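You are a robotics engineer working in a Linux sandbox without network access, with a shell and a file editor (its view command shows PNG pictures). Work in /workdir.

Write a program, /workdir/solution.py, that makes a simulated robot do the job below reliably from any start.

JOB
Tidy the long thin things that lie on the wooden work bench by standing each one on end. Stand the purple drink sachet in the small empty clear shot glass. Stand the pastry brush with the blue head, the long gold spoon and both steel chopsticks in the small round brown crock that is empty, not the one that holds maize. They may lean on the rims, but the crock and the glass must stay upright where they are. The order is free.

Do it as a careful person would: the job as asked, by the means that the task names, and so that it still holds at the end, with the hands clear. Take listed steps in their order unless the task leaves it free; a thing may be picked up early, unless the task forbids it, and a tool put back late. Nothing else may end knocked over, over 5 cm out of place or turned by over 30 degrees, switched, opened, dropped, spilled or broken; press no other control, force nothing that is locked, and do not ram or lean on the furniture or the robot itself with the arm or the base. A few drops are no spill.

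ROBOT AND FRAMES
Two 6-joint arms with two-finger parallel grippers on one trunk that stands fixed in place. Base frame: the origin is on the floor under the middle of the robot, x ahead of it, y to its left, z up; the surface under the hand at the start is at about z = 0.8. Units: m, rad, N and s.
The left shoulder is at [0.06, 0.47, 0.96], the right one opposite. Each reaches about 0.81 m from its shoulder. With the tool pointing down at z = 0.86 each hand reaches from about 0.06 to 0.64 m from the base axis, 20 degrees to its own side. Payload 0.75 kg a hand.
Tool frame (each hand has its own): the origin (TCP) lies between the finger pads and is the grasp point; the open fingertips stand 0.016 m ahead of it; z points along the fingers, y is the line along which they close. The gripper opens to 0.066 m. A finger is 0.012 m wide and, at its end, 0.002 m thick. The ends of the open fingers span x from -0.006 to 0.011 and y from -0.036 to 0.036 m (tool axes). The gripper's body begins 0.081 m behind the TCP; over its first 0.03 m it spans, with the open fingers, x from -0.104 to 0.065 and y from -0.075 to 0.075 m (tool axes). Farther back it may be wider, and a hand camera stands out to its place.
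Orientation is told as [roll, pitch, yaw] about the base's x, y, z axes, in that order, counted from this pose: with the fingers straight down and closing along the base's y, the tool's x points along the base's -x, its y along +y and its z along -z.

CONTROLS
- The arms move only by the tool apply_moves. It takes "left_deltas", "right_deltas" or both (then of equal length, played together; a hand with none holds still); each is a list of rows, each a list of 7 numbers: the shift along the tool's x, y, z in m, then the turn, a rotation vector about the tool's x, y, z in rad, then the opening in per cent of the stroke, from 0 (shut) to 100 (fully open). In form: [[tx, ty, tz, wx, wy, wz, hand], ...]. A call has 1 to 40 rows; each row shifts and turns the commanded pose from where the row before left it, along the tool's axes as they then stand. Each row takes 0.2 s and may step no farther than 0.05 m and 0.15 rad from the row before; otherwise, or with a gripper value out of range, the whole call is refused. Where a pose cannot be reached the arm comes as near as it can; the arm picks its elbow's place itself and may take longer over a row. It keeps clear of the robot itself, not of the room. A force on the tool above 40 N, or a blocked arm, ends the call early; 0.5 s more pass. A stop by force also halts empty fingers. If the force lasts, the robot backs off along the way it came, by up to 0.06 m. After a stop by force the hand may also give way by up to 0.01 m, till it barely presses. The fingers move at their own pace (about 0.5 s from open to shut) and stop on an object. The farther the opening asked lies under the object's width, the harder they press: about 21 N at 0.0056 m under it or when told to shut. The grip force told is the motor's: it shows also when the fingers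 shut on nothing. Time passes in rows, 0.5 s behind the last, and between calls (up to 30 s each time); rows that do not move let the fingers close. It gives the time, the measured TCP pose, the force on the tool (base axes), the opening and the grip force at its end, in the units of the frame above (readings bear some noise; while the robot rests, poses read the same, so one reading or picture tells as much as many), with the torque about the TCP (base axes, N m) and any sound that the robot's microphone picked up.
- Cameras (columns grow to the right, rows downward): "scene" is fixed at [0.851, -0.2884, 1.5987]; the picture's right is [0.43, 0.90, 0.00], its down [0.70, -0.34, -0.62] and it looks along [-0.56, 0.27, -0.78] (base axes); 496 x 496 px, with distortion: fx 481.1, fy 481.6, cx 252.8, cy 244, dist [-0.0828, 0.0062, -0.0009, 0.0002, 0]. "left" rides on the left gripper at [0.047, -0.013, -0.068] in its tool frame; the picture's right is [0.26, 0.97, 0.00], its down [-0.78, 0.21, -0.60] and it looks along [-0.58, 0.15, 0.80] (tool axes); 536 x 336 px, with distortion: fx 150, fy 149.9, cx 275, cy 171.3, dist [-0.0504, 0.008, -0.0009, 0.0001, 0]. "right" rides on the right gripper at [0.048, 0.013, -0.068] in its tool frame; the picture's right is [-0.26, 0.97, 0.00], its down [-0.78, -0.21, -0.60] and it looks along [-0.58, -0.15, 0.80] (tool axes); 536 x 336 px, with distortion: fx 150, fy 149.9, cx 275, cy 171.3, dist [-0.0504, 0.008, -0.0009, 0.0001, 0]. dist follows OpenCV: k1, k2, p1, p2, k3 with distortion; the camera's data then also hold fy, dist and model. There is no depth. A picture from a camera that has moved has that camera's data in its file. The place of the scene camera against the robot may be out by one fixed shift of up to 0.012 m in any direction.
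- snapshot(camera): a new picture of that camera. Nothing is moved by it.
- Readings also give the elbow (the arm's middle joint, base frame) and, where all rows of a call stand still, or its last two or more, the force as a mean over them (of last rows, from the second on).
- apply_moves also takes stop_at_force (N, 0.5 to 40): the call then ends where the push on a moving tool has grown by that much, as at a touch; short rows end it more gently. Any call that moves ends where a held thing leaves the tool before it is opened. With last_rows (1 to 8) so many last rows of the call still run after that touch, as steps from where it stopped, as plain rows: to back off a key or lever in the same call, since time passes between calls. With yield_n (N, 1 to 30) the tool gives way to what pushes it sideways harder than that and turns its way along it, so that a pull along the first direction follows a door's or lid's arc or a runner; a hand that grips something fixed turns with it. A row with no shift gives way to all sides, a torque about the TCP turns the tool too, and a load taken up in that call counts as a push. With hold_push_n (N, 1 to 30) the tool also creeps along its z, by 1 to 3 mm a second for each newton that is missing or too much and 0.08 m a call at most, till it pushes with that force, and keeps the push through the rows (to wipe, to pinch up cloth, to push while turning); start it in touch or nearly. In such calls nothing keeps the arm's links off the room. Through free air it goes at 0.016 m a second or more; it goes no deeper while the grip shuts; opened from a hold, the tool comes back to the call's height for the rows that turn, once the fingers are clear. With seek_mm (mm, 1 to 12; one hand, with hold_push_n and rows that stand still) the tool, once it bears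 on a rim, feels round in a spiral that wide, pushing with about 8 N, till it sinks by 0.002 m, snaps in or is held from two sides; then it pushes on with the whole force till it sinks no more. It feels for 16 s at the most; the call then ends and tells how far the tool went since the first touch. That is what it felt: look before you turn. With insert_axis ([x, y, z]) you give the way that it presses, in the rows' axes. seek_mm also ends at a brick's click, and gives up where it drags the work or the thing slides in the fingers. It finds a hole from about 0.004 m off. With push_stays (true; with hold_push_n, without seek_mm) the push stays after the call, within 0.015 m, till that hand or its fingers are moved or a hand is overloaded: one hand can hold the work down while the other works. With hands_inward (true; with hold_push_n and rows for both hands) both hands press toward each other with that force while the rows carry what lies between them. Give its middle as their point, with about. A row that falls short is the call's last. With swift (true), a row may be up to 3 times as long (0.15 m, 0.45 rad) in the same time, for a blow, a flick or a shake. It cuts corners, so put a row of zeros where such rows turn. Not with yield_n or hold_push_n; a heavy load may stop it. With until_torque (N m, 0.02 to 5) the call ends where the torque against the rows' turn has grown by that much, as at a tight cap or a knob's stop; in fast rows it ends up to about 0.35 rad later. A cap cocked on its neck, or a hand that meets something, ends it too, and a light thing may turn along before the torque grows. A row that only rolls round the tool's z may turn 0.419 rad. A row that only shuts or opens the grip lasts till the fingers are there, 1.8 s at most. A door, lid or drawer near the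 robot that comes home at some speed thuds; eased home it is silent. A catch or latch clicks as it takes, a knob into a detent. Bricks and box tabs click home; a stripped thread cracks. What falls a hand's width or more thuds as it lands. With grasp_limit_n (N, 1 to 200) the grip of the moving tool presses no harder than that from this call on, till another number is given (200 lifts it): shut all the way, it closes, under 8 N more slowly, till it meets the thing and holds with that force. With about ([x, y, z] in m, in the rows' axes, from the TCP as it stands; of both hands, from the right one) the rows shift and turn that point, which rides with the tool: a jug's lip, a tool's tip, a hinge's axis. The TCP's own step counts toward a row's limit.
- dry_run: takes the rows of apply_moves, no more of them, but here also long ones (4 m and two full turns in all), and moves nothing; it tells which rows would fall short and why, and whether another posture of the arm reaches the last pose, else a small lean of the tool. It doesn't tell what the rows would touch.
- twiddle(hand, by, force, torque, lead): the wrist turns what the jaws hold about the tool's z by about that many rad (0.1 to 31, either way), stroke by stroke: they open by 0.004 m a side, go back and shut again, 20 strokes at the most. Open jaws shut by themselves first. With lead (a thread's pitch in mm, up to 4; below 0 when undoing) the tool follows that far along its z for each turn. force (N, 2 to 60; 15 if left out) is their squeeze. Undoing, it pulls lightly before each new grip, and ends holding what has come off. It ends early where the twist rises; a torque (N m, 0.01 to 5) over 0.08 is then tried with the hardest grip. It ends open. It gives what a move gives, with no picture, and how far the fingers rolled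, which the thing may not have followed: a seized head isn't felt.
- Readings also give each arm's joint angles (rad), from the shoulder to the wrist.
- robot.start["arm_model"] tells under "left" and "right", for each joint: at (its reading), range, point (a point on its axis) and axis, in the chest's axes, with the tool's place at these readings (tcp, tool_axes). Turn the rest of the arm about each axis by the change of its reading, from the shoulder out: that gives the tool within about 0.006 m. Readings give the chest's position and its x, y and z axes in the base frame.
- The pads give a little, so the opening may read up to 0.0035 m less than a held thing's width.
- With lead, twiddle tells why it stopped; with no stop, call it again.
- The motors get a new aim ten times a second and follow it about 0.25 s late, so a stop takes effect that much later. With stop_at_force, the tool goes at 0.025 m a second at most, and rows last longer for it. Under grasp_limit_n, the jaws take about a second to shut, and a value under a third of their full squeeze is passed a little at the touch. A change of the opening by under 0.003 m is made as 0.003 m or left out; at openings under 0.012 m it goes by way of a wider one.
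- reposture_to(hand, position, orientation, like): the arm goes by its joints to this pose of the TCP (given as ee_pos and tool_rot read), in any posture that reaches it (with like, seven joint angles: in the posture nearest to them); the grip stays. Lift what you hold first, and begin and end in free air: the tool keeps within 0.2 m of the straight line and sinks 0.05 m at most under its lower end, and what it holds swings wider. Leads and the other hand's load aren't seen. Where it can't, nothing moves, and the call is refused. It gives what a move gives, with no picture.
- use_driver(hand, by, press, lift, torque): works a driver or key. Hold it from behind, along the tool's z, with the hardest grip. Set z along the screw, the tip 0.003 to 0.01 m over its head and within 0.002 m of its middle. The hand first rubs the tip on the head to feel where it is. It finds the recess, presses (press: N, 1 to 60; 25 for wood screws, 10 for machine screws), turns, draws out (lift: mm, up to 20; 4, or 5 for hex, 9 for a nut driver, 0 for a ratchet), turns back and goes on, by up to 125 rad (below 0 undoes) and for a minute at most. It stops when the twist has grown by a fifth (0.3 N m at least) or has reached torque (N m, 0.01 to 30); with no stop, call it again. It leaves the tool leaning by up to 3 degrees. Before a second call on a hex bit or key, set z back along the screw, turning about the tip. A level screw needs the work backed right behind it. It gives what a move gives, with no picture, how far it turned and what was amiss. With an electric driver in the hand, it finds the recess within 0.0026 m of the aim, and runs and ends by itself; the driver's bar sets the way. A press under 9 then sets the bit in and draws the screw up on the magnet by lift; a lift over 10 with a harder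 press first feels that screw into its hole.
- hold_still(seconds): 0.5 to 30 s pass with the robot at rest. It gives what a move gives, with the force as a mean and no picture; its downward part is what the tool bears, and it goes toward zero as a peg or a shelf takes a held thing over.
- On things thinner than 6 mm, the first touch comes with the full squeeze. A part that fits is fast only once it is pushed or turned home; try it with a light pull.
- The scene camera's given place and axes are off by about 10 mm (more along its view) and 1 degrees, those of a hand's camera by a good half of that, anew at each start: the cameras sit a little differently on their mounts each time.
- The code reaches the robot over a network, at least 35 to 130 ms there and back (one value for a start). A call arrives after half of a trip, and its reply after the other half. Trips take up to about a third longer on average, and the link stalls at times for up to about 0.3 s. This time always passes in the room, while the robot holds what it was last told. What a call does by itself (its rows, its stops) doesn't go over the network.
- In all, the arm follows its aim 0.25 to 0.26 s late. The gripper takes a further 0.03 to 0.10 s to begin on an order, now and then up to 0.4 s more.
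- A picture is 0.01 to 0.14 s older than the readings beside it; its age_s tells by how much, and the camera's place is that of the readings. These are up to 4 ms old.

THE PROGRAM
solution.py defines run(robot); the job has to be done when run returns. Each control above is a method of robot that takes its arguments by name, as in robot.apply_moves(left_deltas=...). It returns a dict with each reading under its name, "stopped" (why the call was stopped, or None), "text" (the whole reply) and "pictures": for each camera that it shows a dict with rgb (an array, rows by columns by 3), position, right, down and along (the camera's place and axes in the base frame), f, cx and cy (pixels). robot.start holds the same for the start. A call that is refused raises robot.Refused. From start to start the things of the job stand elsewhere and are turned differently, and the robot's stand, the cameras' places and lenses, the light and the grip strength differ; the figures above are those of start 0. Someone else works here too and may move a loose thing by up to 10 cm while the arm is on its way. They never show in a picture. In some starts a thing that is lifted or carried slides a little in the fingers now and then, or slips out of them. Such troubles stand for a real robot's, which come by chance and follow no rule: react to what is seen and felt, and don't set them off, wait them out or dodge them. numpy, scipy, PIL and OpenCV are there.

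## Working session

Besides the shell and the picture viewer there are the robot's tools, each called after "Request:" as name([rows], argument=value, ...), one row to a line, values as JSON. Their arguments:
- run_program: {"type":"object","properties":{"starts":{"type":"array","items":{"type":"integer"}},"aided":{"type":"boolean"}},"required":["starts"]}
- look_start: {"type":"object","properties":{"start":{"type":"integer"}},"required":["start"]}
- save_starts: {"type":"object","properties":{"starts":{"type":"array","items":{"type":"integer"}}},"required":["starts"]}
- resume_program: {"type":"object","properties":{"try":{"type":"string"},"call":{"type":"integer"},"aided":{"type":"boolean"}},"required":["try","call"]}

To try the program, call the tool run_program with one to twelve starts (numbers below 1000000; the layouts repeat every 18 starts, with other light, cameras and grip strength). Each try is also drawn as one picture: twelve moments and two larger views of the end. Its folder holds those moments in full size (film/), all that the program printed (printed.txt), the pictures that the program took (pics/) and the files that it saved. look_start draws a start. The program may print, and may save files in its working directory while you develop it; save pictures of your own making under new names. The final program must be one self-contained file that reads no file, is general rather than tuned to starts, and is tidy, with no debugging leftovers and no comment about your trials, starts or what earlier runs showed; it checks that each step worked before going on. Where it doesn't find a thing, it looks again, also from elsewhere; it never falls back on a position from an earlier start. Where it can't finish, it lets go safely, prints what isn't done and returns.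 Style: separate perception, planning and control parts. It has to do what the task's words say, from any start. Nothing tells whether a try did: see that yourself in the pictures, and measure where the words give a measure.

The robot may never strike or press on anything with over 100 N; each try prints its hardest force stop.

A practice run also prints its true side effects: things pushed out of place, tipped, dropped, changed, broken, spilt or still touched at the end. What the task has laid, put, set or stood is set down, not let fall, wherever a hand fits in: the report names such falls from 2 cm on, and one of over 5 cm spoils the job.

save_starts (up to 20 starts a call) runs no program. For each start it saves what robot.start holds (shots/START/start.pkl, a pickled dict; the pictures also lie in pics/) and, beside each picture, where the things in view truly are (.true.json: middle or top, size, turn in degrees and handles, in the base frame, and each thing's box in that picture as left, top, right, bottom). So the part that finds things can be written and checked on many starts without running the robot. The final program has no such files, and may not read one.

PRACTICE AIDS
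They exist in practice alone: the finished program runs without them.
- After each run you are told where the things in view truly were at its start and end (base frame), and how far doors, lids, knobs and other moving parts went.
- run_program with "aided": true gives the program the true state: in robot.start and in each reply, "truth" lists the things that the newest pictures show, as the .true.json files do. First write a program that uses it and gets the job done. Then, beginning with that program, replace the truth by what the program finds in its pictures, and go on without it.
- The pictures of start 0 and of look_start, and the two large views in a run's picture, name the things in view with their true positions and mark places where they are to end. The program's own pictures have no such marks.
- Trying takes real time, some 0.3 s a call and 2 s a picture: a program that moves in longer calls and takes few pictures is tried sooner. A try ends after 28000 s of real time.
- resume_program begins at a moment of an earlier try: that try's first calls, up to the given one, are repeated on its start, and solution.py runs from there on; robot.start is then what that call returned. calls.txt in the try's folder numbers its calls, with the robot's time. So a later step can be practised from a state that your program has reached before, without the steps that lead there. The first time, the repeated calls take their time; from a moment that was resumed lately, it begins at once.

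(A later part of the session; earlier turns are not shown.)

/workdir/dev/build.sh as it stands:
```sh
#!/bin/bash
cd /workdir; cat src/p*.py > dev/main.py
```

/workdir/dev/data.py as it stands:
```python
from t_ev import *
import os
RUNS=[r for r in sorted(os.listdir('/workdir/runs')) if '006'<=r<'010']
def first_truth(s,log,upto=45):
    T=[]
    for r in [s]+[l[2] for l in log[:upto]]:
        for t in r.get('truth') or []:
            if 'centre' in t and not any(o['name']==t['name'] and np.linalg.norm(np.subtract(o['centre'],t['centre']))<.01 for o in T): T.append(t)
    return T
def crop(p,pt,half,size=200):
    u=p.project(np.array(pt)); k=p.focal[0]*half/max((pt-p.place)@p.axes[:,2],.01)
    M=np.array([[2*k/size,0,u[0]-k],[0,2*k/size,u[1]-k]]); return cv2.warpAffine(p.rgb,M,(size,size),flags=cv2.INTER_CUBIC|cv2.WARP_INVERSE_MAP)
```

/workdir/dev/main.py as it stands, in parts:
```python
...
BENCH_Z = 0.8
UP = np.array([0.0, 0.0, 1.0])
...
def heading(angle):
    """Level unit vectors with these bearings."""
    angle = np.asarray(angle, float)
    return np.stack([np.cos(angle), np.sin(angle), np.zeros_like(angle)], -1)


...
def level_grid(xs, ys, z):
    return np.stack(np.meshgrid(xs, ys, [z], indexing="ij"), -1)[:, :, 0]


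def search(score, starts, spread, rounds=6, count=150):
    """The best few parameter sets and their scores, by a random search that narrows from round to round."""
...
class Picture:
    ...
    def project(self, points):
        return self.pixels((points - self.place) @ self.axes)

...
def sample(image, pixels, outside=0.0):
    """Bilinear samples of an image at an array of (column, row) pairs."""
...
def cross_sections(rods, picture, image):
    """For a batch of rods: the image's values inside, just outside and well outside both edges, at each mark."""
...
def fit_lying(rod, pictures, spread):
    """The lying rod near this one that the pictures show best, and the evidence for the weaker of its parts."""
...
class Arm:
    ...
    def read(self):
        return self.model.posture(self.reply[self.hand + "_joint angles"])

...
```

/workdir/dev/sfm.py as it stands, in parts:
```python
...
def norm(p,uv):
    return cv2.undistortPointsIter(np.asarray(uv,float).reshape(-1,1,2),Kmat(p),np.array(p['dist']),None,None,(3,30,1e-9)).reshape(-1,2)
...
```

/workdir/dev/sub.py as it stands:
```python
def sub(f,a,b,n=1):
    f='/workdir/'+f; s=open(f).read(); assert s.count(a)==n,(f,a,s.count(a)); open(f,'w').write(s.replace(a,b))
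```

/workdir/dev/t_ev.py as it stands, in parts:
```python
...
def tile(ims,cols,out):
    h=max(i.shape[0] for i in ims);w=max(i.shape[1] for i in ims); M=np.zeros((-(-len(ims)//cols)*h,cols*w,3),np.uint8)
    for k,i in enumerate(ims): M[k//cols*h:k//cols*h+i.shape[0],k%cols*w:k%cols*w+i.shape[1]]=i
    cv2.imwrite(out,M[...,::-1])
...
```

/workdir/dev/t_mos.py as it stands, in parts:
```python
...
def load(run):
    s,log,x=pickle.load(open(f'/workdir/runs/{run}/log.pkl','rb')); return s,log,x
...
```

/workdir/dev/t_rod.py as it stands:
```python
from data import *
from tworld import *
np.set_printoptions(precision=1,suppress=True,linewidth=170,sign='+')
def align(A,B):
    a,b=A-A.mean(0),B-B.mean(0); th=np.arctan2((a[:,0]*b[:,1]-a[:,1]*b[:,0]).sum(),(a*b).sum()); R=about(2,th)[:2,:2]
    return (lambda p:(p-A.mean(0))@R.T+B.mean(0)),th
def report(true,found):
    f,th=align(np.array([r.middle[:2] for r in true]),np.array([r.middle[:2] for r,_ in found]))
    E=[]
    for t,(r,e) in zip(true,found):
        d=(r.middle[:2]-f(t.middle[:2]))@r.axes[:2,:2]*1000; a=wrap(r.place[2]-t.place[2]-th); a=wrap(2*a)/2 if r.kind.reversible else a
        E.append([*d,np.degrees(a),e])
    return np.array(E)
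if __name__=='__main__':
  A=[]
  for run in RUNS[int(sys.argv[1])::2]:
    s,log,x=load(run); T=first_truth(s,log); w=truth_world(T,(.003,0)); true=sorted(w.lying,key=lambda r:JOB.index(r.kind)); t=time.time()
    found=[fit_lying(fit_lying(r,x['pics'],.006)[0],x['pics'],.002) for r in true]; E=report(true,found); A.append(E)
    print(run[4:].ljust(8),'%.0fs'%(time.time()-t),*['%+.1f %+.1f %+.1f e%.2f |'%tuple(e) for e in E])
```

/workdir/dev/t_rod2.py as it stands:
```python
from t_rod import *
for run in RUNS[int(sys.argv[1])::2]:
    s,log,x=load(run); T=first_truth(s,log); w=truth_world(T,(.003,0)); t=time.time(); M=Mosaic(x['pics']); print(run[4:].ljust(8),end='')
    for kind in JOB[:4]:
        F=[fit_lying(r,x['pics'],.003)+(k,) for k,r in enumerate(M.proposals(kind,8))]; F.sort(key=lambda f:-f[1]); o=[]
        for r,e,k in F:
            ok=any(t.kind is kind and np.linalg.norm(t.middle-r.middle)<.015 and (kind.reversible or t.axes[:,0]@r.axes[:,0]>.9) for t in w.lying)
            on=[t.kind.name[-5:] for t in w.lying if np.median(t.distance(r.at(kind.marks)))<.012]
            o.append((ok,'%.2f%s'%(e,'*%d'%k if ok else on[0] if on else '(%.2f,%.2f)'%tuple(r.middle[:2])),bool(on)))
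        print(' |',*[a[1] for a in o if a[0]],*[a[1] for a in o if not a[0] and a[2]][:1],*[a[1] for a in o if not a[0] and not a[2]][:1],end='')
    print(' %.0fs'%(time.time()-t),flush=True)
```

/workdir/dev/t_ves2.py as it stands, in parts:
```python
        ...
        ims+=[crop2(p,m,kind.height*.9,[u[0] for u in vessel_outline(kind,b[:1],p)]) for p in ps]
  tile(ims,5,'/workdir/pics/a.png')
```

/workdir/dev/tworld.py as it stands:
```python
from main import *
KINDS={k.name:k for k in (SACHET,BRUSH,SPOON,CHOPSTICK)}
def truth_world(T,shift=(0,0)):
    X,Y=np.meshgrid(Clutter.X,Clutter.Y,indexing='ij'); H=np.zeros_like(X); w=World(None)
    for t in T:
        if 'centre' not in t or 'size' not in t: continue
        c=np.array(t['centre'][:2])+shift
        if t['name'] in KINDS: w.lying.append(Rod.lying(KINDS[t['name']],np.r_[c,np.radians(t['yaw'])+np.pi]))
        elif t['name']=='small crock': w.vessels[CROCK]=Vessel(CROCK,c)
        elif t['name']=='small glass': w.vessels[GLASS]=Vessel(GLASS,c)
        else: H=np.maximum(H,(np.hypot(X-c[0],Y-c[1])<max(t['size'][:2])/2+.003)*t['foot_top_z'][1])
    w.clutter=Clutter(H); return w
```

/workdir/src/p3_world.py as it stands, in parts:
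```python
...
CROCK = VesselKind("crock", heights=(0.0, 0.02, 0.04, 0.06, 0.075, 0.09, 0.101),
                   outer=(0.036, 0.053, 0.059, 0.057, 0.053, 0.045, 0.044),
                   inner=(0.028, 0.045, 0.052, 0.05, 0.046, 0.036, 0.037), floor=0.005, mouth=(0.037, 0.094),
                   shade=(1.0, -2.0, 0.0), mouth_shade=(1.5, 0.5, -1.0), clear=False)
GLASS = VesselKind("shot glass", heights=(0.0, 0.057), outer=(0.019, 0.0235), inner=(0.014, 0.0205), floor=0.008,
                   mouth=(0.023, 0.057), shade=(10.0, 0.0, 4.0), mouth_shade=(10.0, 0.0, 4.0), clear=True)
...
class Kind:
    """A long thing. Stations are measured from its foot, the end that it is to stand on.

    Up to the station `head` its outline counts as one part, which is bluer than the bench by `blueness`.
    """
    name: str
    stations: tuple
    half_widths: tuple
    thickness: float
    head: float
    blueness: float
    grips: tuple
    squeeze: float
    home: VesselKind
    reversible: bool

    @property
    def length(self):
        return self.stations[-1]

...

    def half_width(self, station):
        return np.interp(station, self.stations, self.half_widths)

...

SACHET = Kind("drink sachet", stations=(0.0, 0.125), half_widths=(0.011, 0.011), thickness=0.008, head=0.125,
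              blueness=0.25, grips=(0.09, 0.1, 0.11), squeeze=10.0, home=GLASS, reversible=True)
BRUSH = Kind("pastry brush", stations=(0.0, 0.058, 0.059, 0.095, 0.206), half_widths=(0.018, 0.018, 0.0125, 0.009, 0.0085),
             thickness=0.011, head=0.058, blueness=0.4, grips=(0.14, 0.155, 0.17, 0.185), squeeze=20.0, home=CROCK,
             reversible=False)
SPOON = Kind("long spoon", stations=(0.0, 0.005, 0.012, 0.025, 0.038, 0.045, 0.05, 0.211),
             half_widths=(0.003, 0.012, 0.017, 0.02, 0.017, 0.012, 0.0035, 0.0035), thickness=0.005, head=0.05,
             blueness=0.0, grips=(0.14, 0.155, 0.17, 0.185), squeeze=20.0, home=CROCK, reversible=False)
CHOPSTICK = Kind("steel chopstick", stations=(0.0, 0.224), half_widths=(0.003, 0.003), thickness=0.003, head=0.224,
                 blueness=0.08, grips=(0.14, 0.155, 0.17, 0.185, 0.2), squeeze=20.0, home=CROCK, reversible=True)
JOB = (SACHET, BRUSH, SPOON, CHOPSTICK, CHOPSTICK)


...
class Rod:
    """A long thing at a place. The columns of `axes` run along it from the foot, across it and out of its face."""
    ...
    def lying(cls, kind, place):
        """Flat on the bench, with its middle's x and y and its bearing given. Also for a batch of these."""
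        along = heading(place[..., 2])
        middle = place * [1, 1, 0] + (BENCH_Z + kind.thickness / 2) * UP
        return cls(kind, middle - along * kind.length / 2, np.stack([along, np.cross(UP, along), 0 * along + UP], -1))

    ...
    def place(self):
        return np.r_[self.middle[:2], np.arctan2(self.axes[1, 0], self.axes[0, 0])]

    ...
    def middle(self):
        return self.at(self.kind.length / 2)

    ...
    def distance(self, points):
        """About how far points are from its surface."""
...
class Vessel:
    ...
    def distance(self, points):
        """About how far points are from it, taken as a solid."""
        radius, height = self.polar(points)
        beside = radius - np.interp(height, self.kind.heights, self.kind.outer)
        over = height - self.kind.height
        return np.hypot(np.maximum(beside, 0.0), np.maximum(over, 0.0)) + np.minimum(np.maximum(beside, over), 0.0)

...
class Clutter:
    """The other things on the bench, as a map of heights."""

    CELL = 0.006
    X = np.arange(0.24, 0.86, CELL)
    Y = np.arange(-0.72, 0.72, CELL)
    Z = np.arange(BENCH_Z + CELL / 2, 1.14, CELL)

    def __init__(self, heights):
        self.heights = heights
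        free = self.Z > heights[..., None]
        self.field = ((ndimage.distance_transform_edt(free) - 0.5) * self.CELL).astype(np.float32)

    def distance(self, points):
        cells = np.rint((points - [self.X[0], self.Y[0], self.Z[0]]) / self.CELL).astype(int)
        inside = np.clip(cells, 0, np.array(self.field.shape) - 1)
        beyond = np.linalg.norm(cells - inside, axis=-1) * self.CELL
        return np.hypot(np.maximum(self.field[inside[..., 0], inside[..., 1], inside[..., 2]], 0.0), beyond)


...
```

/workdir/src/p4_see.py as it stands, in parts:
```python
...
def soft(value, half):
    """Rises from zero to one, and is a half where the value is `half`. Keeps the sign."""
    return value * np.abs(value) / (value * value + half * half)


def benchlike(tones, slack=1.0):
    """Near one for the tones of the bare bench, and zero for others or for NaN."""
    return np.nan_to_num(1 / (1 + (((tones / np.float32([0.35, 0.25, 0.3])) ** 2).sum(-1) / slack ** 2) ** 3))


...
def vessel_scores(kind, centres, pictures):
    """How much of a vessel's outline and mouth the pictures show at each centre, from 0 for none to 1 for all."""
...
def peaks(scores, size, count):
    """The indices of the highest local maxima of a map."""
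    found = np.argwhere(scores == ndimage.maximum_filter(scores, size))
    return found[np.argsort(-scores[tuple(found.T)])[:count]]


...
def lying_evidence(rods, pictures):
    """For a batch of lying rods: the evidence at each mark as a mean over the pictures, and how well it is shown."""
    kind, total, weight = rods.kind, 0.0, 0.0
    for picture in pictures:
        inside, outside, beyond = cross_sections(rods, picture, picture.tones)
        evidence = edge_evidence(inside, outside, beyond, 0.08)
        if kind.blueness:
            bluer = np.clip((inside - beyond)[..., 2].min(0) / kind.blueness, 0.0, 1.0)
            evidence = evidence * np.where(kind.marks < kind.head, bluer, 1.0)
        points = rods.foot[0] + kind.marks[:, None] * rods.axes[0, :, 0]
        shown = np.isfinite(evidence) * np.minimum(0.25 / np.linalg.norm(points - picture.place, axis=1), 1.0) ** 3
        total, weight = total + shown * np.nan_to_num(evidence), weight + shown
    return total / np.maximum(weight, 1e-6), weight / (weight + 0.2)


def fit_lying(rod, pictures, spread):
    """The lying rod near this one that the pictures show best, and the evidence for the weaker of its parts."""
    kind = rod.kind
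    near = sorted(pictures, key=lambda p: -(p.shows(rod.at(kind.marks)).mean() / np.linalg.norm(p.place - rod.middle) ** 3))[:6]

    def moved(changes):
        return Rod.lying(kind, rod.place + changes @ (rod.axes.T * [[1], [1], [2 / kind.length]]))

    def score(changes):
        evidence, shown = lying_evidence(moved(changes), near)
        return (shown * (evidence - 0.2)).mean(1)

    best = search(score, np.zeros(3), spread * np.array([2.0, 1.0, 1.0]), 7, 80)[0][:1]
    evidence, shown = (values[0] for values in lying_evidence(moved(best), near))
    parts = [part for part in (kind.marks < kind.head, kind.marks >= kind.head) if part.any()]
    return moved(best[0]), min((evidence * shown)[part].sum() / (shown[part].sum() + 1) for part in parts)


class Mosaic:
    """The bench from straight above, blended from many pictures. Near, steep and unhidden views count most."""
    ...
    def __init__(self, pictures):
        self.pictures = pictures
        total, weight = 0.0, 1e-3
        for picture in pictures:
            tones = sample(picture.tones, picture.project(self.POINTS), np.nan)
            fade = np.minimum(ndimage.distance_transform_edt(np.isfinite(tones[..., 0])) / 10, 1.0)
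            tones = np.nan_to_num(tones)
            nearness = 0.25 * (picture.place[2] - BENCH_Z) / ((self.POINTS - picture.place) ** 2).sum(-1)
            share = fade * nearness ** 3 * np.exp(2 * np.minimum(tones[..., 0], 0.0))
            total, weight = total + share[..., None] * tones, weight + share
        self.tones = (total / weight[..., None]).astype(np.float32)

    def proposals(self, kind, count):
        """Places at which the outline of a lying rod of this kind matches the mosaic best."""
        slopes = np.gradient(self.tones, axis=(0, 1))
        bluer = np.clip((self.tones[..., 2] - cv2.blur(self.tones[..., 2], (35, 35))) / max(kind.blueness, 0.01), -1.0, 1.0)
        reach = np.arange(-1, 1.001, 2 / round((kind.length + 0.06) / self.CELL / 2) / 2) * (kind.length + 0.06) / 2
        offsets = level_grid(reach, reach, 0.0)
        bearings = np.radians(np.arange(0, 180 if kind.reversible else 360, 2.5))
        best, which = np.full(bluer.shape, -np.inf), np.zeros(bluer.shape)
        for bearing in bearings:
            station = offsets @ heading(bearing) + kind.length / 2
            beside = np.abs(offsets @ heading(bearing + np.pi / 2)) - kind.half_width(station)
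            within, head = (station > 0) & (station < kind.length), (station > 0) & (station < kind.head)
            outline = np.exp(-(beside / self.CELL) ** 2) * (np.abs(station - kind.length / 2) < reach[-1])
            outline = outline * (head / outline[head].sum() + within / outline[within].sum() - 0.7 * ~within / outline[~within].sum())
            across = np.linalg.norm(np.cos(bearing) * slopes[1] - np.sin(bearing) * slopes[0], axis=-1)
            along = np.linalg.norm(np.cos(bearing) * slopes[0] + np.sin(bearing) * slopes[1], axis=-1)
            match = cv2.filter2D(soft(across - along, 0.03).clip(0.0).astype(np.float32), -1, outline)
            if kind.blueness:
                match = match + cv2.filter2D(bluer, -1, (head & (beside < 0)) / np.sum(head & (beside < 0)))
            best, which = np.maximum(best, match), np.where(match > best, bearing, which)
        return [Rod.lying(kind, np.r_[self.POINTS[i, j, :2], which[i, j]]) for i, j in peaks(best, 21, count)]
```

```bash
cd /workdir/dev && cat > t_rod3.py <<'E'
from t_rod import *
A={}
for run in RUNS[2::2]:
    s,log,x=load(run); T=first_truth(s,log); w=truth_world(T,(.003,0))
    for r in w.lying:
        r=fit_lying(r,x['pics'],.006)[0]; k=r.kind
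        hov=[e[1][0] for e in x['ev'] if e[0]=='hover' and np.linalg.norm(e[2].rod.middle-r.middle)<.015]
        for tag,ps in(('',[p for p in x['pics'] if np.linalg.norm(p.place-r.middle)<.36]),(' hov',hov)):
          for p in ps:
            i,o,b=cross_sections(Rod(k,r.foot[None],r.axes[None]),p,p.tones)[:,:,0]
            for nm,m in(('head',k.marks<k.head),('rest',k.marks>=k.head)):
                v=np.concatenate([(i-b)[:,m],b[:,m]],-1).reshape(-1,6); A.setdefault(k.name[-6:]+' '+nm+tag,[]).append(v[np.isfinite(v).all(1)])
for k,v in sorted(A.items()):
    v=np.concatenate(v)
    if len(v): print(k.ljust(16),*['[%s]'%' '.join('%+.2f'%a for a in q) for q in np.percentile(v,[15,50,85],axis=0).T])
E
python t_rod3.py
```

```text
 brush head      [-0.35 -0.17 -0.09] [-0.47 -0.32 -0.20] [+0.52 +0.70 +0.93] [-0.06 +0.01 +0.06] [-0.08 -0.00 +0.07] [-0.09 +0.05 +0.19]
 brush head hov  [-0.39 -0.25 -0.08] [-0.62 -0.23 -0.13] [+0.45 +0.61 +1.09] [-0.00 +0.10 +0.20] [-0.19 -0.06 +0.07] [-0.14 +0.20 +0.35]
 brush rest      [-0.03 +0.04 +0.12] [-0.16 -0.08 +0.00] [-0.06 +0.06 +0.20] [-0.18 -0.02 +0.04] [-0.04 +0.03 +0.16] [-0.24 -0.03 +0.12]
 brush rest hov  [-0.10 +0.04 +0.40] [-0.16 -0.02 +0.10] [-0.23 -0.06 +0.12] [-1.08 -0.18 +0.08] [-0.08 +0.12 +0.55] [-0.71 -0.11 +0.27]
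 spoon head      [-0.19 +0.08 +0.26] [-0.25 -0.12 +0.00] [-0.22 +0.15 +0.47] [-0.21 -0.05 +0.06] [-0.08 +0.01 +0.12] [-0.26 +0.02 +0.21]
 spoon head hov  [-0.27 +0.01 +0.24] [-0.22 -0.03 +0.07] [-0.16 +0.02 +0.32] [-0.32 -0.00 +0.06] [-0.06 -0.01 +0.14] [-0.27 +0.02 +0.12]
 spoon rest      [-0.03 +0.11 +0.26] [-0.28 -0.17 -0.07] [+0.01 +0.22 +0.37] [-0.34 -0.07 +0.03] [-0.04 +0.06 +0.27] [-0.43 -0.13 +0.11]
 spoon rest hov  [+0.00 +0.17 +0.38] [-0.36 -0.23 -0.02] [+0.01 +0.21 +0.43] [-0.49 -0.11 +0.04] [-0.03 +0.03 +0.25] [-0.37 +0.00 +0.14]
pstick head      [-0.11 +0.03 +0.12] [-0.20 -0.10 -0.03] [+0.14 +0.25 +0.41] [-0.10 +0.02 +0.09] [-0.10 -0.02 +0.08] [-0.16 +0.04 +0.22]
pstick head hov  [-0.08 +0.02 +0.30] [-0.43 -0.15 -0.00] [+0.10 +0.31 +0.67] [-0.64 +0.01 +0.12] [-0.17 -0.00 +0.44] [-0.57 +0.07 +0.31]
sachet head      [-0.18 -0.03 +0.05] [+0.01 +0.11 +0.21] [+0.36 +0.52 +0.74] [-0.13 -0.01 +0.04] [-0.04 +0.02 +0.12] [-0.15 +0.01 +0.13]
sachet head hov  [-0.22 -0.04 +0.45] [-0.01 +0.17 +0.33] [+0.41 +0.91 +1.32] [-1.73 -0.54 +0.03] [-0.01 +0.27 +0.57] [-0.59 -0.12 +0.19]
```

```bash
cd /workdir/dev && python - <<'E'
from sub import sub
s=open('/workdir/src/p3_world.py').read()
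a=s.index('SACHET = Kind'); b=s.index('JOB =')
s=s[:a]+'''SACHET = Kind("drink sachet", stations=(0.0, 0.125), half_widths=(0.011, 0.011), thickness=0.008,
              parts=((0.125, (0, 0, 4)),), grips=(0.09, 0.1, 0.11), squeeze=10.0, home=GLASS, reversible=True)
BRUSH = Kind("pastry brush", stations=(0.0, 0.058, 0.059, 0.095, 0.206), half_widths=(0.018, 0.018, 0.0125, 0.009, 0.0085),
             thickness=0.011, parts=((0.058, (0, 0, 2.5)), (0.206, None)), grips=(0.14, 0.155, 0.17, 0.185),
             squeeze=20.0, home=CROCK, reversible=False)
SPOON = Kind("long spoon", stations=(0.0, 0.005, 0.012, 0.025, 0.038, 0.045, 0.05, 0.211),
             half_widths=(0.003, 0.012, 0.017, 0.02, 0.017, 0.012, 0.0035, 0.0035), thickness=0.005,
             parts=((0.05, None), (0.211, (0, -15, 0))), grips=(0.14, 0.155, 0.17, 0.185),
             squeeze=20.0, home=CROCK, reversible=False)
CHOPSTICK = Kind("steel chopstick", stations=(0.0, 0.224), half_widths=(0.003, 0.003), thickness=0.003,
                 parts=((0.224, (0, 0, 10)),), grips=(0.14, 0.155, 0.17, 0.185, 0.2), squeeze=20.0, home=CROCK, reversible=True)
'''+s[b:]
open('/workdir/src/p3_world.py','w').write(s)
sub('src/p3_world.py','''    head: float
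    blueness: float
''','''    parts: tuple
''')
sub('src/p3_world.py','''    Up to the station `head` its outline counts as one part, which is bluer than the bench by `blueness`.''','''    Each of its parts has the station where it ends and a tint: weights that make its tones, less the bench's, one or more.''')
sub('src/p3_world.py','''    def half_width(self, station):''','''    def split(self, stations):
        """For each part: which of these stations it holds, and its tint."""
        starts = [0.0] + [end for end, _ in self.parts]
        return [((stations >= start) & (stations < end), tint) for start, (end, tint) in zip(starts, self.parts)]

    def half_width(self, station):''')
sub('src/p4_see.py','''        if kind.blueness:
            bluer = np.clip((inside - beyond)[..., 2].min(0) / kind.blueness, 0.0, 1.0)
            evidence = evidence * np.where(kind.marks < kind.head, bluer, 1.0)
''','''        for part, tint in kind.split(kind.marks):
            if tint:
                evidence[:, part] *= np.clip(((inside - beyond)[:, :, part] @ tint).min(0), 0.0, 1.0)
''')
sub('src/p4_see.py','''    parts = [part for part in (kind.marks < kind.head, kind.marks >= kind.head) if part.any()]
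    return moved(best[0]), min((evidence * shown)[part].sum() / (shown[part].sum() + 1) for part in parts)''','''    return moved(best[0]), min((evidence * shown)[part].sum() / (shown[part].sum() + 1) for part, _ in kind.split(kind.marks))''')
s=open('/workdir/src/p4_see.py').read()
a=s.index('    def proposals')
s=s[:a]+'''    def proposals(self, kind, count):
        """Places where a lying rod's outline, tint and bare surroundings match best, and how bare the latter are."""
        slopes = np.gradient(self.tones, axis=(0, 1))
        local, bare = self.tones - cv2.blur(self.tones, (35, 35)), benchlike(self.tones, 1.5)
        reach = self.CELL * round((kind.length / 2 + 0.03) / self.CELL)
        offsets = level_grid(*[np.arange(-reach, reach + 1e-6, self.CELL)] * 2, 0.0)

        def mean_over(image, weights):
            return cv2.filter2D(image.astype(np.float32), -1, weights / weights[weights > 0].sum())

        best = np.zeros((3,) + bare.shape)
        for bearing in np.radians(np.arange(0, 180 if kind.reversible else 360, 2.5)):
            station = offsets @ heading(bearing) + kind.length / 2
            beside = np.abs(offsets @ heading(bearing + np.pi / 2)) - kind.half_width(station)
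            past = np.abs(station - kind.length / 2) - kind.length / 2
            outline = np.exp(-(beside / self.CELL) ** 2) * (past < 0.03)
            shares = [(outline * part) / (outline * part).sum() for part, _ in kind.split(station)]
            across = np.linalg.norm(np.cos(bearing) * slopes[1] - np.sin(bearing) * slopes[0], axis=-1)
            along = np.linalg.norm(np.cos(bearing) * slopes[0] + np.sin(bearing) * slopes[1], axis=-1)
            match = mean_over(soft(across - along, 0.03).clip(0.0),
                              np.mean(shares, 0) - 0.3 * outline * (past > 0) / outline[past > 0].sum())
            for part, tint in kind.split(station):
                if tint:
                    match += 0.5 * mean_over(np.clip(local @ tint, -1.0, 1.0), part & (beside < 0))
            around = mean_over(bare, np.abs(np.maximum(beside, past) - 0.016) < 0.006)
            best = np.where(match * around > best[0], [match * around, np.full(bare.shape, bearing), around], best)
        return [(Rod.lying(kind, np.r_[self.POINTS[i, j, :2], best[1, i, j]]), best[2, i, j]) for i, j in peaks(best[0], 21, count)]
'''
open('/workdir/src/p4_see.py','w').write(s)
sub('dev/t_rod2.py',"F=[fit_lying(r,x['pics'],.003)+(k,) for k,r in enumerate(M.proposals(kind,8))];","F=[fit_lying(r,x['pics'],.003)+(k,b) for k,(r,b) in enumerate(M.proposals(kind,6))]; F=[(r,e*b,k) for r,e,k,b in F];")
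E
sh build.sh; python t_rod2.py 0 > /tmp/a & python t_rod2.py 1 > /tmp/b; wait; cat /tmp/a /tmp/b
```

```text
start0   | 0.54*0 0.10brush 0.13(0.73,0.24) | 0.55*0 0.00achet 0.16(0.47,-0.47) | 0.48*0 0.30brush 0.19(0.74,0.17) | 0.65*0 0.56*1 0.38spoon 0.17(0.74,0.18) 23s
start0   | 0.53*0 0.10brush 0.13(0.74,0.23) | 0.54*0 0.00achet 0.15(0.47,-0.47) | 0.46*0 0.29brush 0.20(0.74,0.17) | 0.63*1 0.56*0 0.36spoon 0.18(0.74,0.18) 23s
start102 | 0.48*0 0.14brush 0.12(0.72,0.21) | 0.55*0 0.01achet 0.18(0.38,-0.47) | 0.51*0 0.19brush 0.16(0.72,0.17) | 0.72*1 0.70*0 0.40spoon 0.19(0.51,-0.74) 23s
start104 | 0.59*0 0.13spoon 0.12(0.73,0.18) | 0.52*0 0.02achet 0.20(0.51,-0.33) | 0.45*0 0.28brush 0.20(0.73,0.13) | 0.71*1 0.66*0 0.41spoon 0.04(0.77,0.01) 23s
start106 | 0.60*0 0.12brush 0.11(0.78,0.02) | 0.52*0 0.01achet 0.15(0.57,-0.50) | 0.50*0 0.31brush 0.21(0.74,0.13) | 0.68*0 0.57*1 0.37spoon 0.17(0.74,0.12) 23s
start108 | 0.47*0 0.17brush 0.05(0.79,0.71) | 0.45*0 0.05spoon 0.19(0.47,-0.47) | 0.47*0 0.34brush 0.19(0.56,0.21) | 0.60*0 0.59*1 0.39spoon 0.03(0.82,-0.47) 23s
start110 | 0.61*0 0.13brush 0.13(0.73,0.22) | 0.52*0 0.01achet 0.07(0.56,-0.44) | 0.42*1 0.38brush 0.18(0.56,0.21) | 0.70*0 0.50*1 0.28spoon 0.19(0.73,0.18) 23s
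start112 | 0.58*0 0.13spoon 0.16(0.73,0.21) | 0.53*0 0.00achet 0.10(0.53,-0.48) | 0.42*1 0.30brush 0.20(0.74,0.17) | 0.55*0 0.53*1 0.39spoon 0.20(0.73,0.18) 23s
start114 | 0.53*0 0.18brush 0.12(0.78,0.02) | 0.45*0 0.05achet 0.15(0.53,-0.42) | 0.28stick 0.18(0.54,-0.51) | 0.65*0 0.58*1 0.18spoon 0.17(0.73,0.12) 23s
start1   | 0.54*0 0.13spoon 0.13(0.74,0.23) | 0.35*0 0.06achet 0.01(0.74,0.15) | 0.48*0 0.29brush 0.17(0.74,0.15) | 0.68*0 0.60*1 0.44spoon 0.18(0.74,0.18) 23s
start101 | 0.53*0 0.15brush 0.12(0.73,0.19) | 0.36*0 0.03achet 0.17(0.42,-0.54) | 0.38*2 0.32stick | 0.69*0 0.57*1 0.32spoon 0.12(0.73,0.11) 23s
start103 | 0.56*0 0.13brush 0.13(0.74,0.27) | 0.52*0 0.01achet 0.13(0.70,0.04) | 0.33*3 0.35brush 0.22(0.56,0.26) | 0.72*1 0.71*0 0.33spoon 0.03(0.81,-0.42) 23s
start105 | 0.58*0 0.13brush 0.12(0.73,0.21) | 0.50*0 0.02achet 0.18(0.55,-0.32) | 0.57*0 0.36brush 0.19(0.56,0.22) | 0.66*1 0.65*0 0.49spoon 0.16(0.73,0.16) 23s
start107 | 0.58*0 0.02brush 0.13(0.73,0.23) | 0.47*0 0.01achet 0.25(0.45,-0.22) | 0.46*0 0.26brush 0.14(0.73,0.18) | 0.72*1 0.70*0 0.28spoon 0.15(0.73,0.19) 24s
start109 | 0.52*0 0.14spoon 0.14(0.74,0.22) | 0.34*0 0.10stick 0.02(0.74,0.17) | 0.49*0 0.29stick 0.09(0.63,0.21) | 0.66*0 0.65*1 0.41spoon 0.15(0.74,0.18) 23s
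start111 | 0.56*0 0.19brush 0.14(0.79,0.01) | 0.36*0 0.05spoon 0.03(0.73,0.08) | 0.53*0 0.28brush 0.19(0.56,0.16) | 0.73*1 0.69*0 0.46spoon 0.17(0.74,0.12) 22s
start113 | 0.58*0 0.13brush 0.14(0.73,0.02) | 0.51*0 0.01achet 0.15(0.58,-0.34) | 0.44*1 0.35brush | 0.70*0 0.61*1 0.44spoon 23s
```

```bash
cd /workdir/dev && python - <<'E'
from sub import sub
sub('src/p4_see.py','''        self.tones = (total / weight[..., None]).astype(np.float32)

''','''        self.tones = (total / weight[..., None]).astype(np.float32)
        self.bare = benchlike(self.tones, 1.5) * (weight > 0.002)
        self.on_bench = self.POINTS[..., 0] > np.polyval(self.front_edge(), self.POINTS[..., 1])

    def front_edge(self):
        """The line (x as a polynomial of y) where the floor ends and the bare bench begins."""
        steps = cv2.filter2D(benchlike(self.tones), -1, np.repeat([-1.0, 1.0], 12)[:, None] * np.ones(15))
        xs, ys = self.POINTS[steps[:125].argmax(0), 0, 0], self.POINTS[0, :, 1]
        line = np.array([0.0, np.median(xs)])
        for slack in (0.03, 0.015, 0.008, 0.004):
            line = np.polyfit(ys, xs, 1, w=1 / (1 + ((xs - np.polyval(line, ys)) / slack) ** 2))
        return line

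    def at(self, image, points):
        return sample(image.astype(np.float32), (points[..., 1::-1] - self.POINTS[0, 0, 1::-1]) / self.CELL)

''')
sub('src/p4_see.py','''    def proposals(self, kind, count):
        """Places where a lying rod's outline, tint and bare surroundings match best, and how bare the latter are."""
        slopes = np.gradient(self.tones, axis=(0, 1))
        local, bare = self.tones - cv2.blur(self.tones, (35, 35)), benchlike(self.tones, 1.5)
''','''    def proposals(self, kind, known, count):
        """Places where a lying rod's outline, tint and bare surroundings match best, and how bare the latter are."""
        unknown = ndimage.binary_erosion(self.on_bench, iterations=2)
        for thing in known:
            unknown &= thing.distance(self.POINTS) > 0.004
        slopes = np.gradient(self.tones, axis=(0, 1)) * unknown[..., None]
        local = (self.tones - cv2.blur(self.tones, (35, 35))) * unknown[..., None]
        bare = np.where(unknown, self.bare, 0.9)
''')
open('/workdir/src/p4_see.py','a').write('''
    def find_lying(self, kind, known):
        """The best rod of this kind that is none of the known things, and the evidence for it."""
        found = [(None, 0.0)]
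        for proposal, around in self.proposals(kind, known, 6):
            rod, evidence = fit_lying(proposal, self.pictures, 0.003)
            if all(np.mean(thing.distance(rod.at(kind.marks)) < 0.003) < 0.4 for thing in known):
                found.append((rod, evidence * around))
        return max(found, key=lambda pair: pair[1])

    def clutter(self, known):
        """All else that stands on the bench: what is left of the space over it when the lines of sight are taken out."""
        cells = level_grid(Clutter.X, Clutter.Y, BENCH_Z)
        levels = Clutter.Z[Clutter.Z < Clutter.TOP]
        sights = np.zeros((len(levels),) + cells.shape[:2])
        for picture in self.pictures:
            tones = sample(picture.tones, picture.project(self.POINTS), np.nan)
            clear = benchlike(tones - 0.7 * self.tones * self.bare[..., None], 0.8) * self.bare * self.on_bench
            for count, z in zip(sights, levels):
                count += self.at(clear, picture.place + (cells - picture.place) * (picture.place[2] - BENCH_Z) / max(picture.place[2] - z, 1e-3))
        explained = np.min([thing.distance(cells + z * UP) for thing in known for z in (0.004, 0.04)], 0) < 0.012
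        solid = ndimage.binary_opening((sights[0] < 0.8) & (self.at(self.on_bench, cells - [0.01, 0, 0]) > 0.5) & ~explained, np.ones((3, 3)))
        heights = np.zeros(solid.shape)
        for count, z in zip(sights, levels):
            solid = ndimage.binary_dilation(solid) & (count < 0.8) & ~explained
            heights[solid] = z + Clutter.CELL / 2
        return Clutter(heights)
''')
sub('src/p3_world.py','''    Z = np.arange(BENCH_Z + CELL / 2, 1.14, CELL)
''','''    Z = np.arange(BENCH_Z + CELL / 2, 1.14, CELL)
    TOP = 1.0
''')
E
sh build.sh; cat > t_all.py <<'E'
from t_rod import *
import copyreg
for run in RUNS[int(sys.argv[1])::2]:
    s,log,x=load(run); T=first_truth(s,log); w=truth_world(T,(.003,0)); t=time.time(); M=Mosaic(x['pics']); print(run[4:].ljust(8),'edge %.3f %.3f'%tuple(M.front_edge()),end=' ')
    known=[]
    for kind,v in w.vessels.items(): known.append(Vessel(kind,search(lambda c:vessel_scores(kind,c,x['pics']),v.centre,[.005,.005],count=50)[0][0]))
    for kind in JOB+(SPOON,CHOPSTICK):
        r,e=M.find_lying(kind,known); ok=r is not None and any(t.kind is kind and np.linalg.norm(t.middle-r.middle)<.015 and (kind.reversible or t.axes[:,0]@r.axes[:,0]>.9) for t in w.lying)
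        print('%.2f%s'%(e,'*' if ok else '' if r is None else '(%.2f,%.2f)'%tuple(r.middle[:2])),end=' ')
        if ok: known.append(r)
    pickle.dump(known,open(f'/workdir/runs/{run}/known.pkl','wb'))
    print(' %.0fs'%(time.time()-t),flush=True)
E
python t_all.py 0 > /tmp/a & python t_all.py 1 > /tmp/b; wait; cat /tmp/a /tmp/b
cat > t_clu.py <<'E'
from t_rod import *
ims=[]
for run in sys.argv[1:]:
    s,log,x=load(run); M=Mosaic(x['pics']); known=pickle.load(open(f'/workdir/runs/{run}/known.pkl','rb')); t=time.time(); C=M.clutter(known); 
    H=np.maximum(C.heights-.8,0); im=cv2.applyColorMap((H/.2*255).astype(np.uint8),cv2.COLORMAP_TURBO)[...,::-1]; im=cv2.resize(im,None,fx=3,fy=3,interpolation=cv2.INTER_NEAREST).copy()
    X,Y=np.meshgrid(Clutter.X,Clutter.Y,indexing='ij'); o=[]
    for t in first_truth(s,log):
        if 'size' in t and t['name'] not in KINDS and t['name'][:5] not in('small','garli'):
            c=t['centre']; r=t['size'][0]/2; cv2.circle(im,(int((c[1]+.72)/.002),int((c[0]+.003-.24)/.002)),int(r/.002),(255,255,255),1)
            o.append('%s %.0f/%.0f'%(t['name'][-9:],1000*(t['foot_top_z'][1]-.8),1000*np.percentile(H[np.hypot(X-c[0]-.003,Y-c[1])<r],15)))
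    print(run,*o,sep=', '); ims+=[np.clip(150*np.exp(M.tones[20:,:,:1]),0,255).astype(np.uint8).repeat(3,2),im]
tile(ims,2,'/workdir/pics/a.png')
E
python t_clu.py 009_start107 009_start110 009_start113 009_start114
```

```text
start0   edge 0.002 0.309 0.54* 0.58* 0.48* 0.68* 0.64* 0.19(0.74,0.17) 0.17(0.74,0.18)  40s
start0   edge 0.001 0.309 0.53* 0.57* 0.46* 0.67* 0.64* 0.20(0.74,0.17) 0.18(0.74,0.18)  41s
start102 edge -0.007 0.302 0.54* 0.55* 0.51* 0.74* 0.70* 0.18(0.33,-0.44) 0.16(0.72,0.19)  41s
start104 edge 0.005 0.300 0.59* 0.55* 0.45* 0.71* 0.66* 0.20(0.73,0.13) 0.15(0.73,0.11)  41s
start106 edge -0.005 0.306 0.60* 0.52* 0.50* 0.68* 0.56* 0.21(0.74,0.13) 0.17(0.74,0.12)  41s
start108 edge -0.002 0.308 0.47* 0.48* 0.47* 0.67* 0.64* 0.19(0.56,0.21) 0.12(0.31,-0.20)  41s
start110 edge 0.008 0.303 0.61* 0.52* 0.42* 0.70* 0.61* 0.18(0.56,0.21) 0.19(0.73,0.18)  41s
start112 edge -0.002 0.306 0.58* 0.55* 0.47* 0.62* 0.61(0.41,0.18) 0.20(0.74,0.17) 0.61(0.41,0.18)  38s
start114 edge 0.001 0.302 0.53* 0.50* 0.37* 0.65* 0.58* 0.18(0.54,-0.51) 0.17(0.73,0.12)  37s
start1   edge 0.000 0.314 0.54* 0.43* 0.48* 0.68* 0.63* 0.17(0.74,0.15) 0.18(0.74,0.18)  40s
start101 edge 0.009 0.305 0.53* 0.43* 0.45* 0.69* 0.57* 0.18(0.56,0.15) 0.12(0.73,0.11)  41s
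start103 edge 0.010 0.308 0.56* 0.52* 0.41* 0.74* 0.71* 0.26(0.56,0.35) 0.12(0.57,0.28)  40s
start105 edge 0.002 0.303 0.58* 0.50* 0.57* 0.67* 0.65* 0.19(0.56,0.22) 0.16(0.73,0.16)  40s
start107 edge -0.008 0.305 0.58* 0.47* 0.53* 0.73* 0.72* 0.14(0.73,0.18) 0.15(0.73,0.19)  40s
start109 edge 0.002 0.313 0.52* 0.43* 0.49* 0.67* 0.66* 0.17(0.74,0.15) 0.15(0.74,0.18)  41s
start111 edge 0.010 0.306 0.56* 0.44* 0.53* 0.73* 0.69* 0.19(0.56,0.16) 0.18(0.31,0.44)  41s
start113 edge -0.007 0.359 0.58* 0.51* 0.48* 0.71* 0.70* 0.06(0.69,0.26) 0.12(0.56,-0.60)  39s
009_start107, wine bowl 46/198, ne mortar 86/198, steel cup 78/198, ish plate 19/24, en pestle 190/198, tea cup 66/198, uring cup 100/198, tofu tray 14/198, mandarin 42/198, wine bowl 46/198, den board 28/198, tea cup 66/198, mandarin 42/198, odle bowl 95/198, nd vacuum 101/198
009_start110, wine bowl 46/198, uring cup 100/198, steel cup 78/198, tea cup 66/198, ish plate 19/0, en pestle 190/198, ne mortar 86/198, tofu tray 14/198, mandarin 42/198, walnut 31/198, wine bowl 46/198, den board 28/198, tea cup 66/198, mandarin 42/198, odle bowl 95/198, mandarin 42/198, nd vacuum 101/198
009_start113, wine bowl 46/198, uring cup 100/198, ne mortar 86/198, steel cup 78/198, tea cup 66/198, ish plate 19/198, en pestle 190/198, mandarin 42/198, mandarin 42/198, wine bowl 46/198, den board 28/198, mandarin 42/198, odle bowl 95/198, tofu tray 14/198, nd vacuum 101/198Traceback (most recent call last):
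  File "/workdir/dev/t_clu.py", line 10, in <module>
    o.append('%s %.0f/%.0f'%(t['name'][-9:],1000*(t['foot_top_z'][1]-.8),1000*np.percentile(H[np.hypot(X-c[0]-.003,Y-c[1])<r],15)))
                                                                              ~~~~~~~~~~~~~^^^^^^^^^^^^^^^^^^^^^^^^^^^^^^^^^^^^^^
    return _quantile_unchecked(
        a, q, axis, out, overwrite_input, method, keepdims, weights)
    return _ureduce(a,
                    func=_quantile_ureduce_func,
    ...<5 lines>...
                    overwrite_input=overwrite_input,
                    method=method)
    r = func(a, **kwargs)
    result = _quantile(arr,
                       quantiles=q,
    ...<2 lines>...
                       out=out,
                       weights=wgt)
    slices_having_nans = np.isnan(arr[-1, ...])
                                  ~~~^^^^^^^^^
IndexError: index -1 is out of bounds for axis 0 with size 0
```

```bash
cd /workdir/dev && sed -i "s/not in('small','garli'):/not in('small','garli') and t['centre'][0]<.76 and abs(t['centre'][1])<.6:/" t_clu.py && python t_clu.py 009_start107 009_start110 009_start113 009_start114 >/dev/null; echo done
```

```text
done
```

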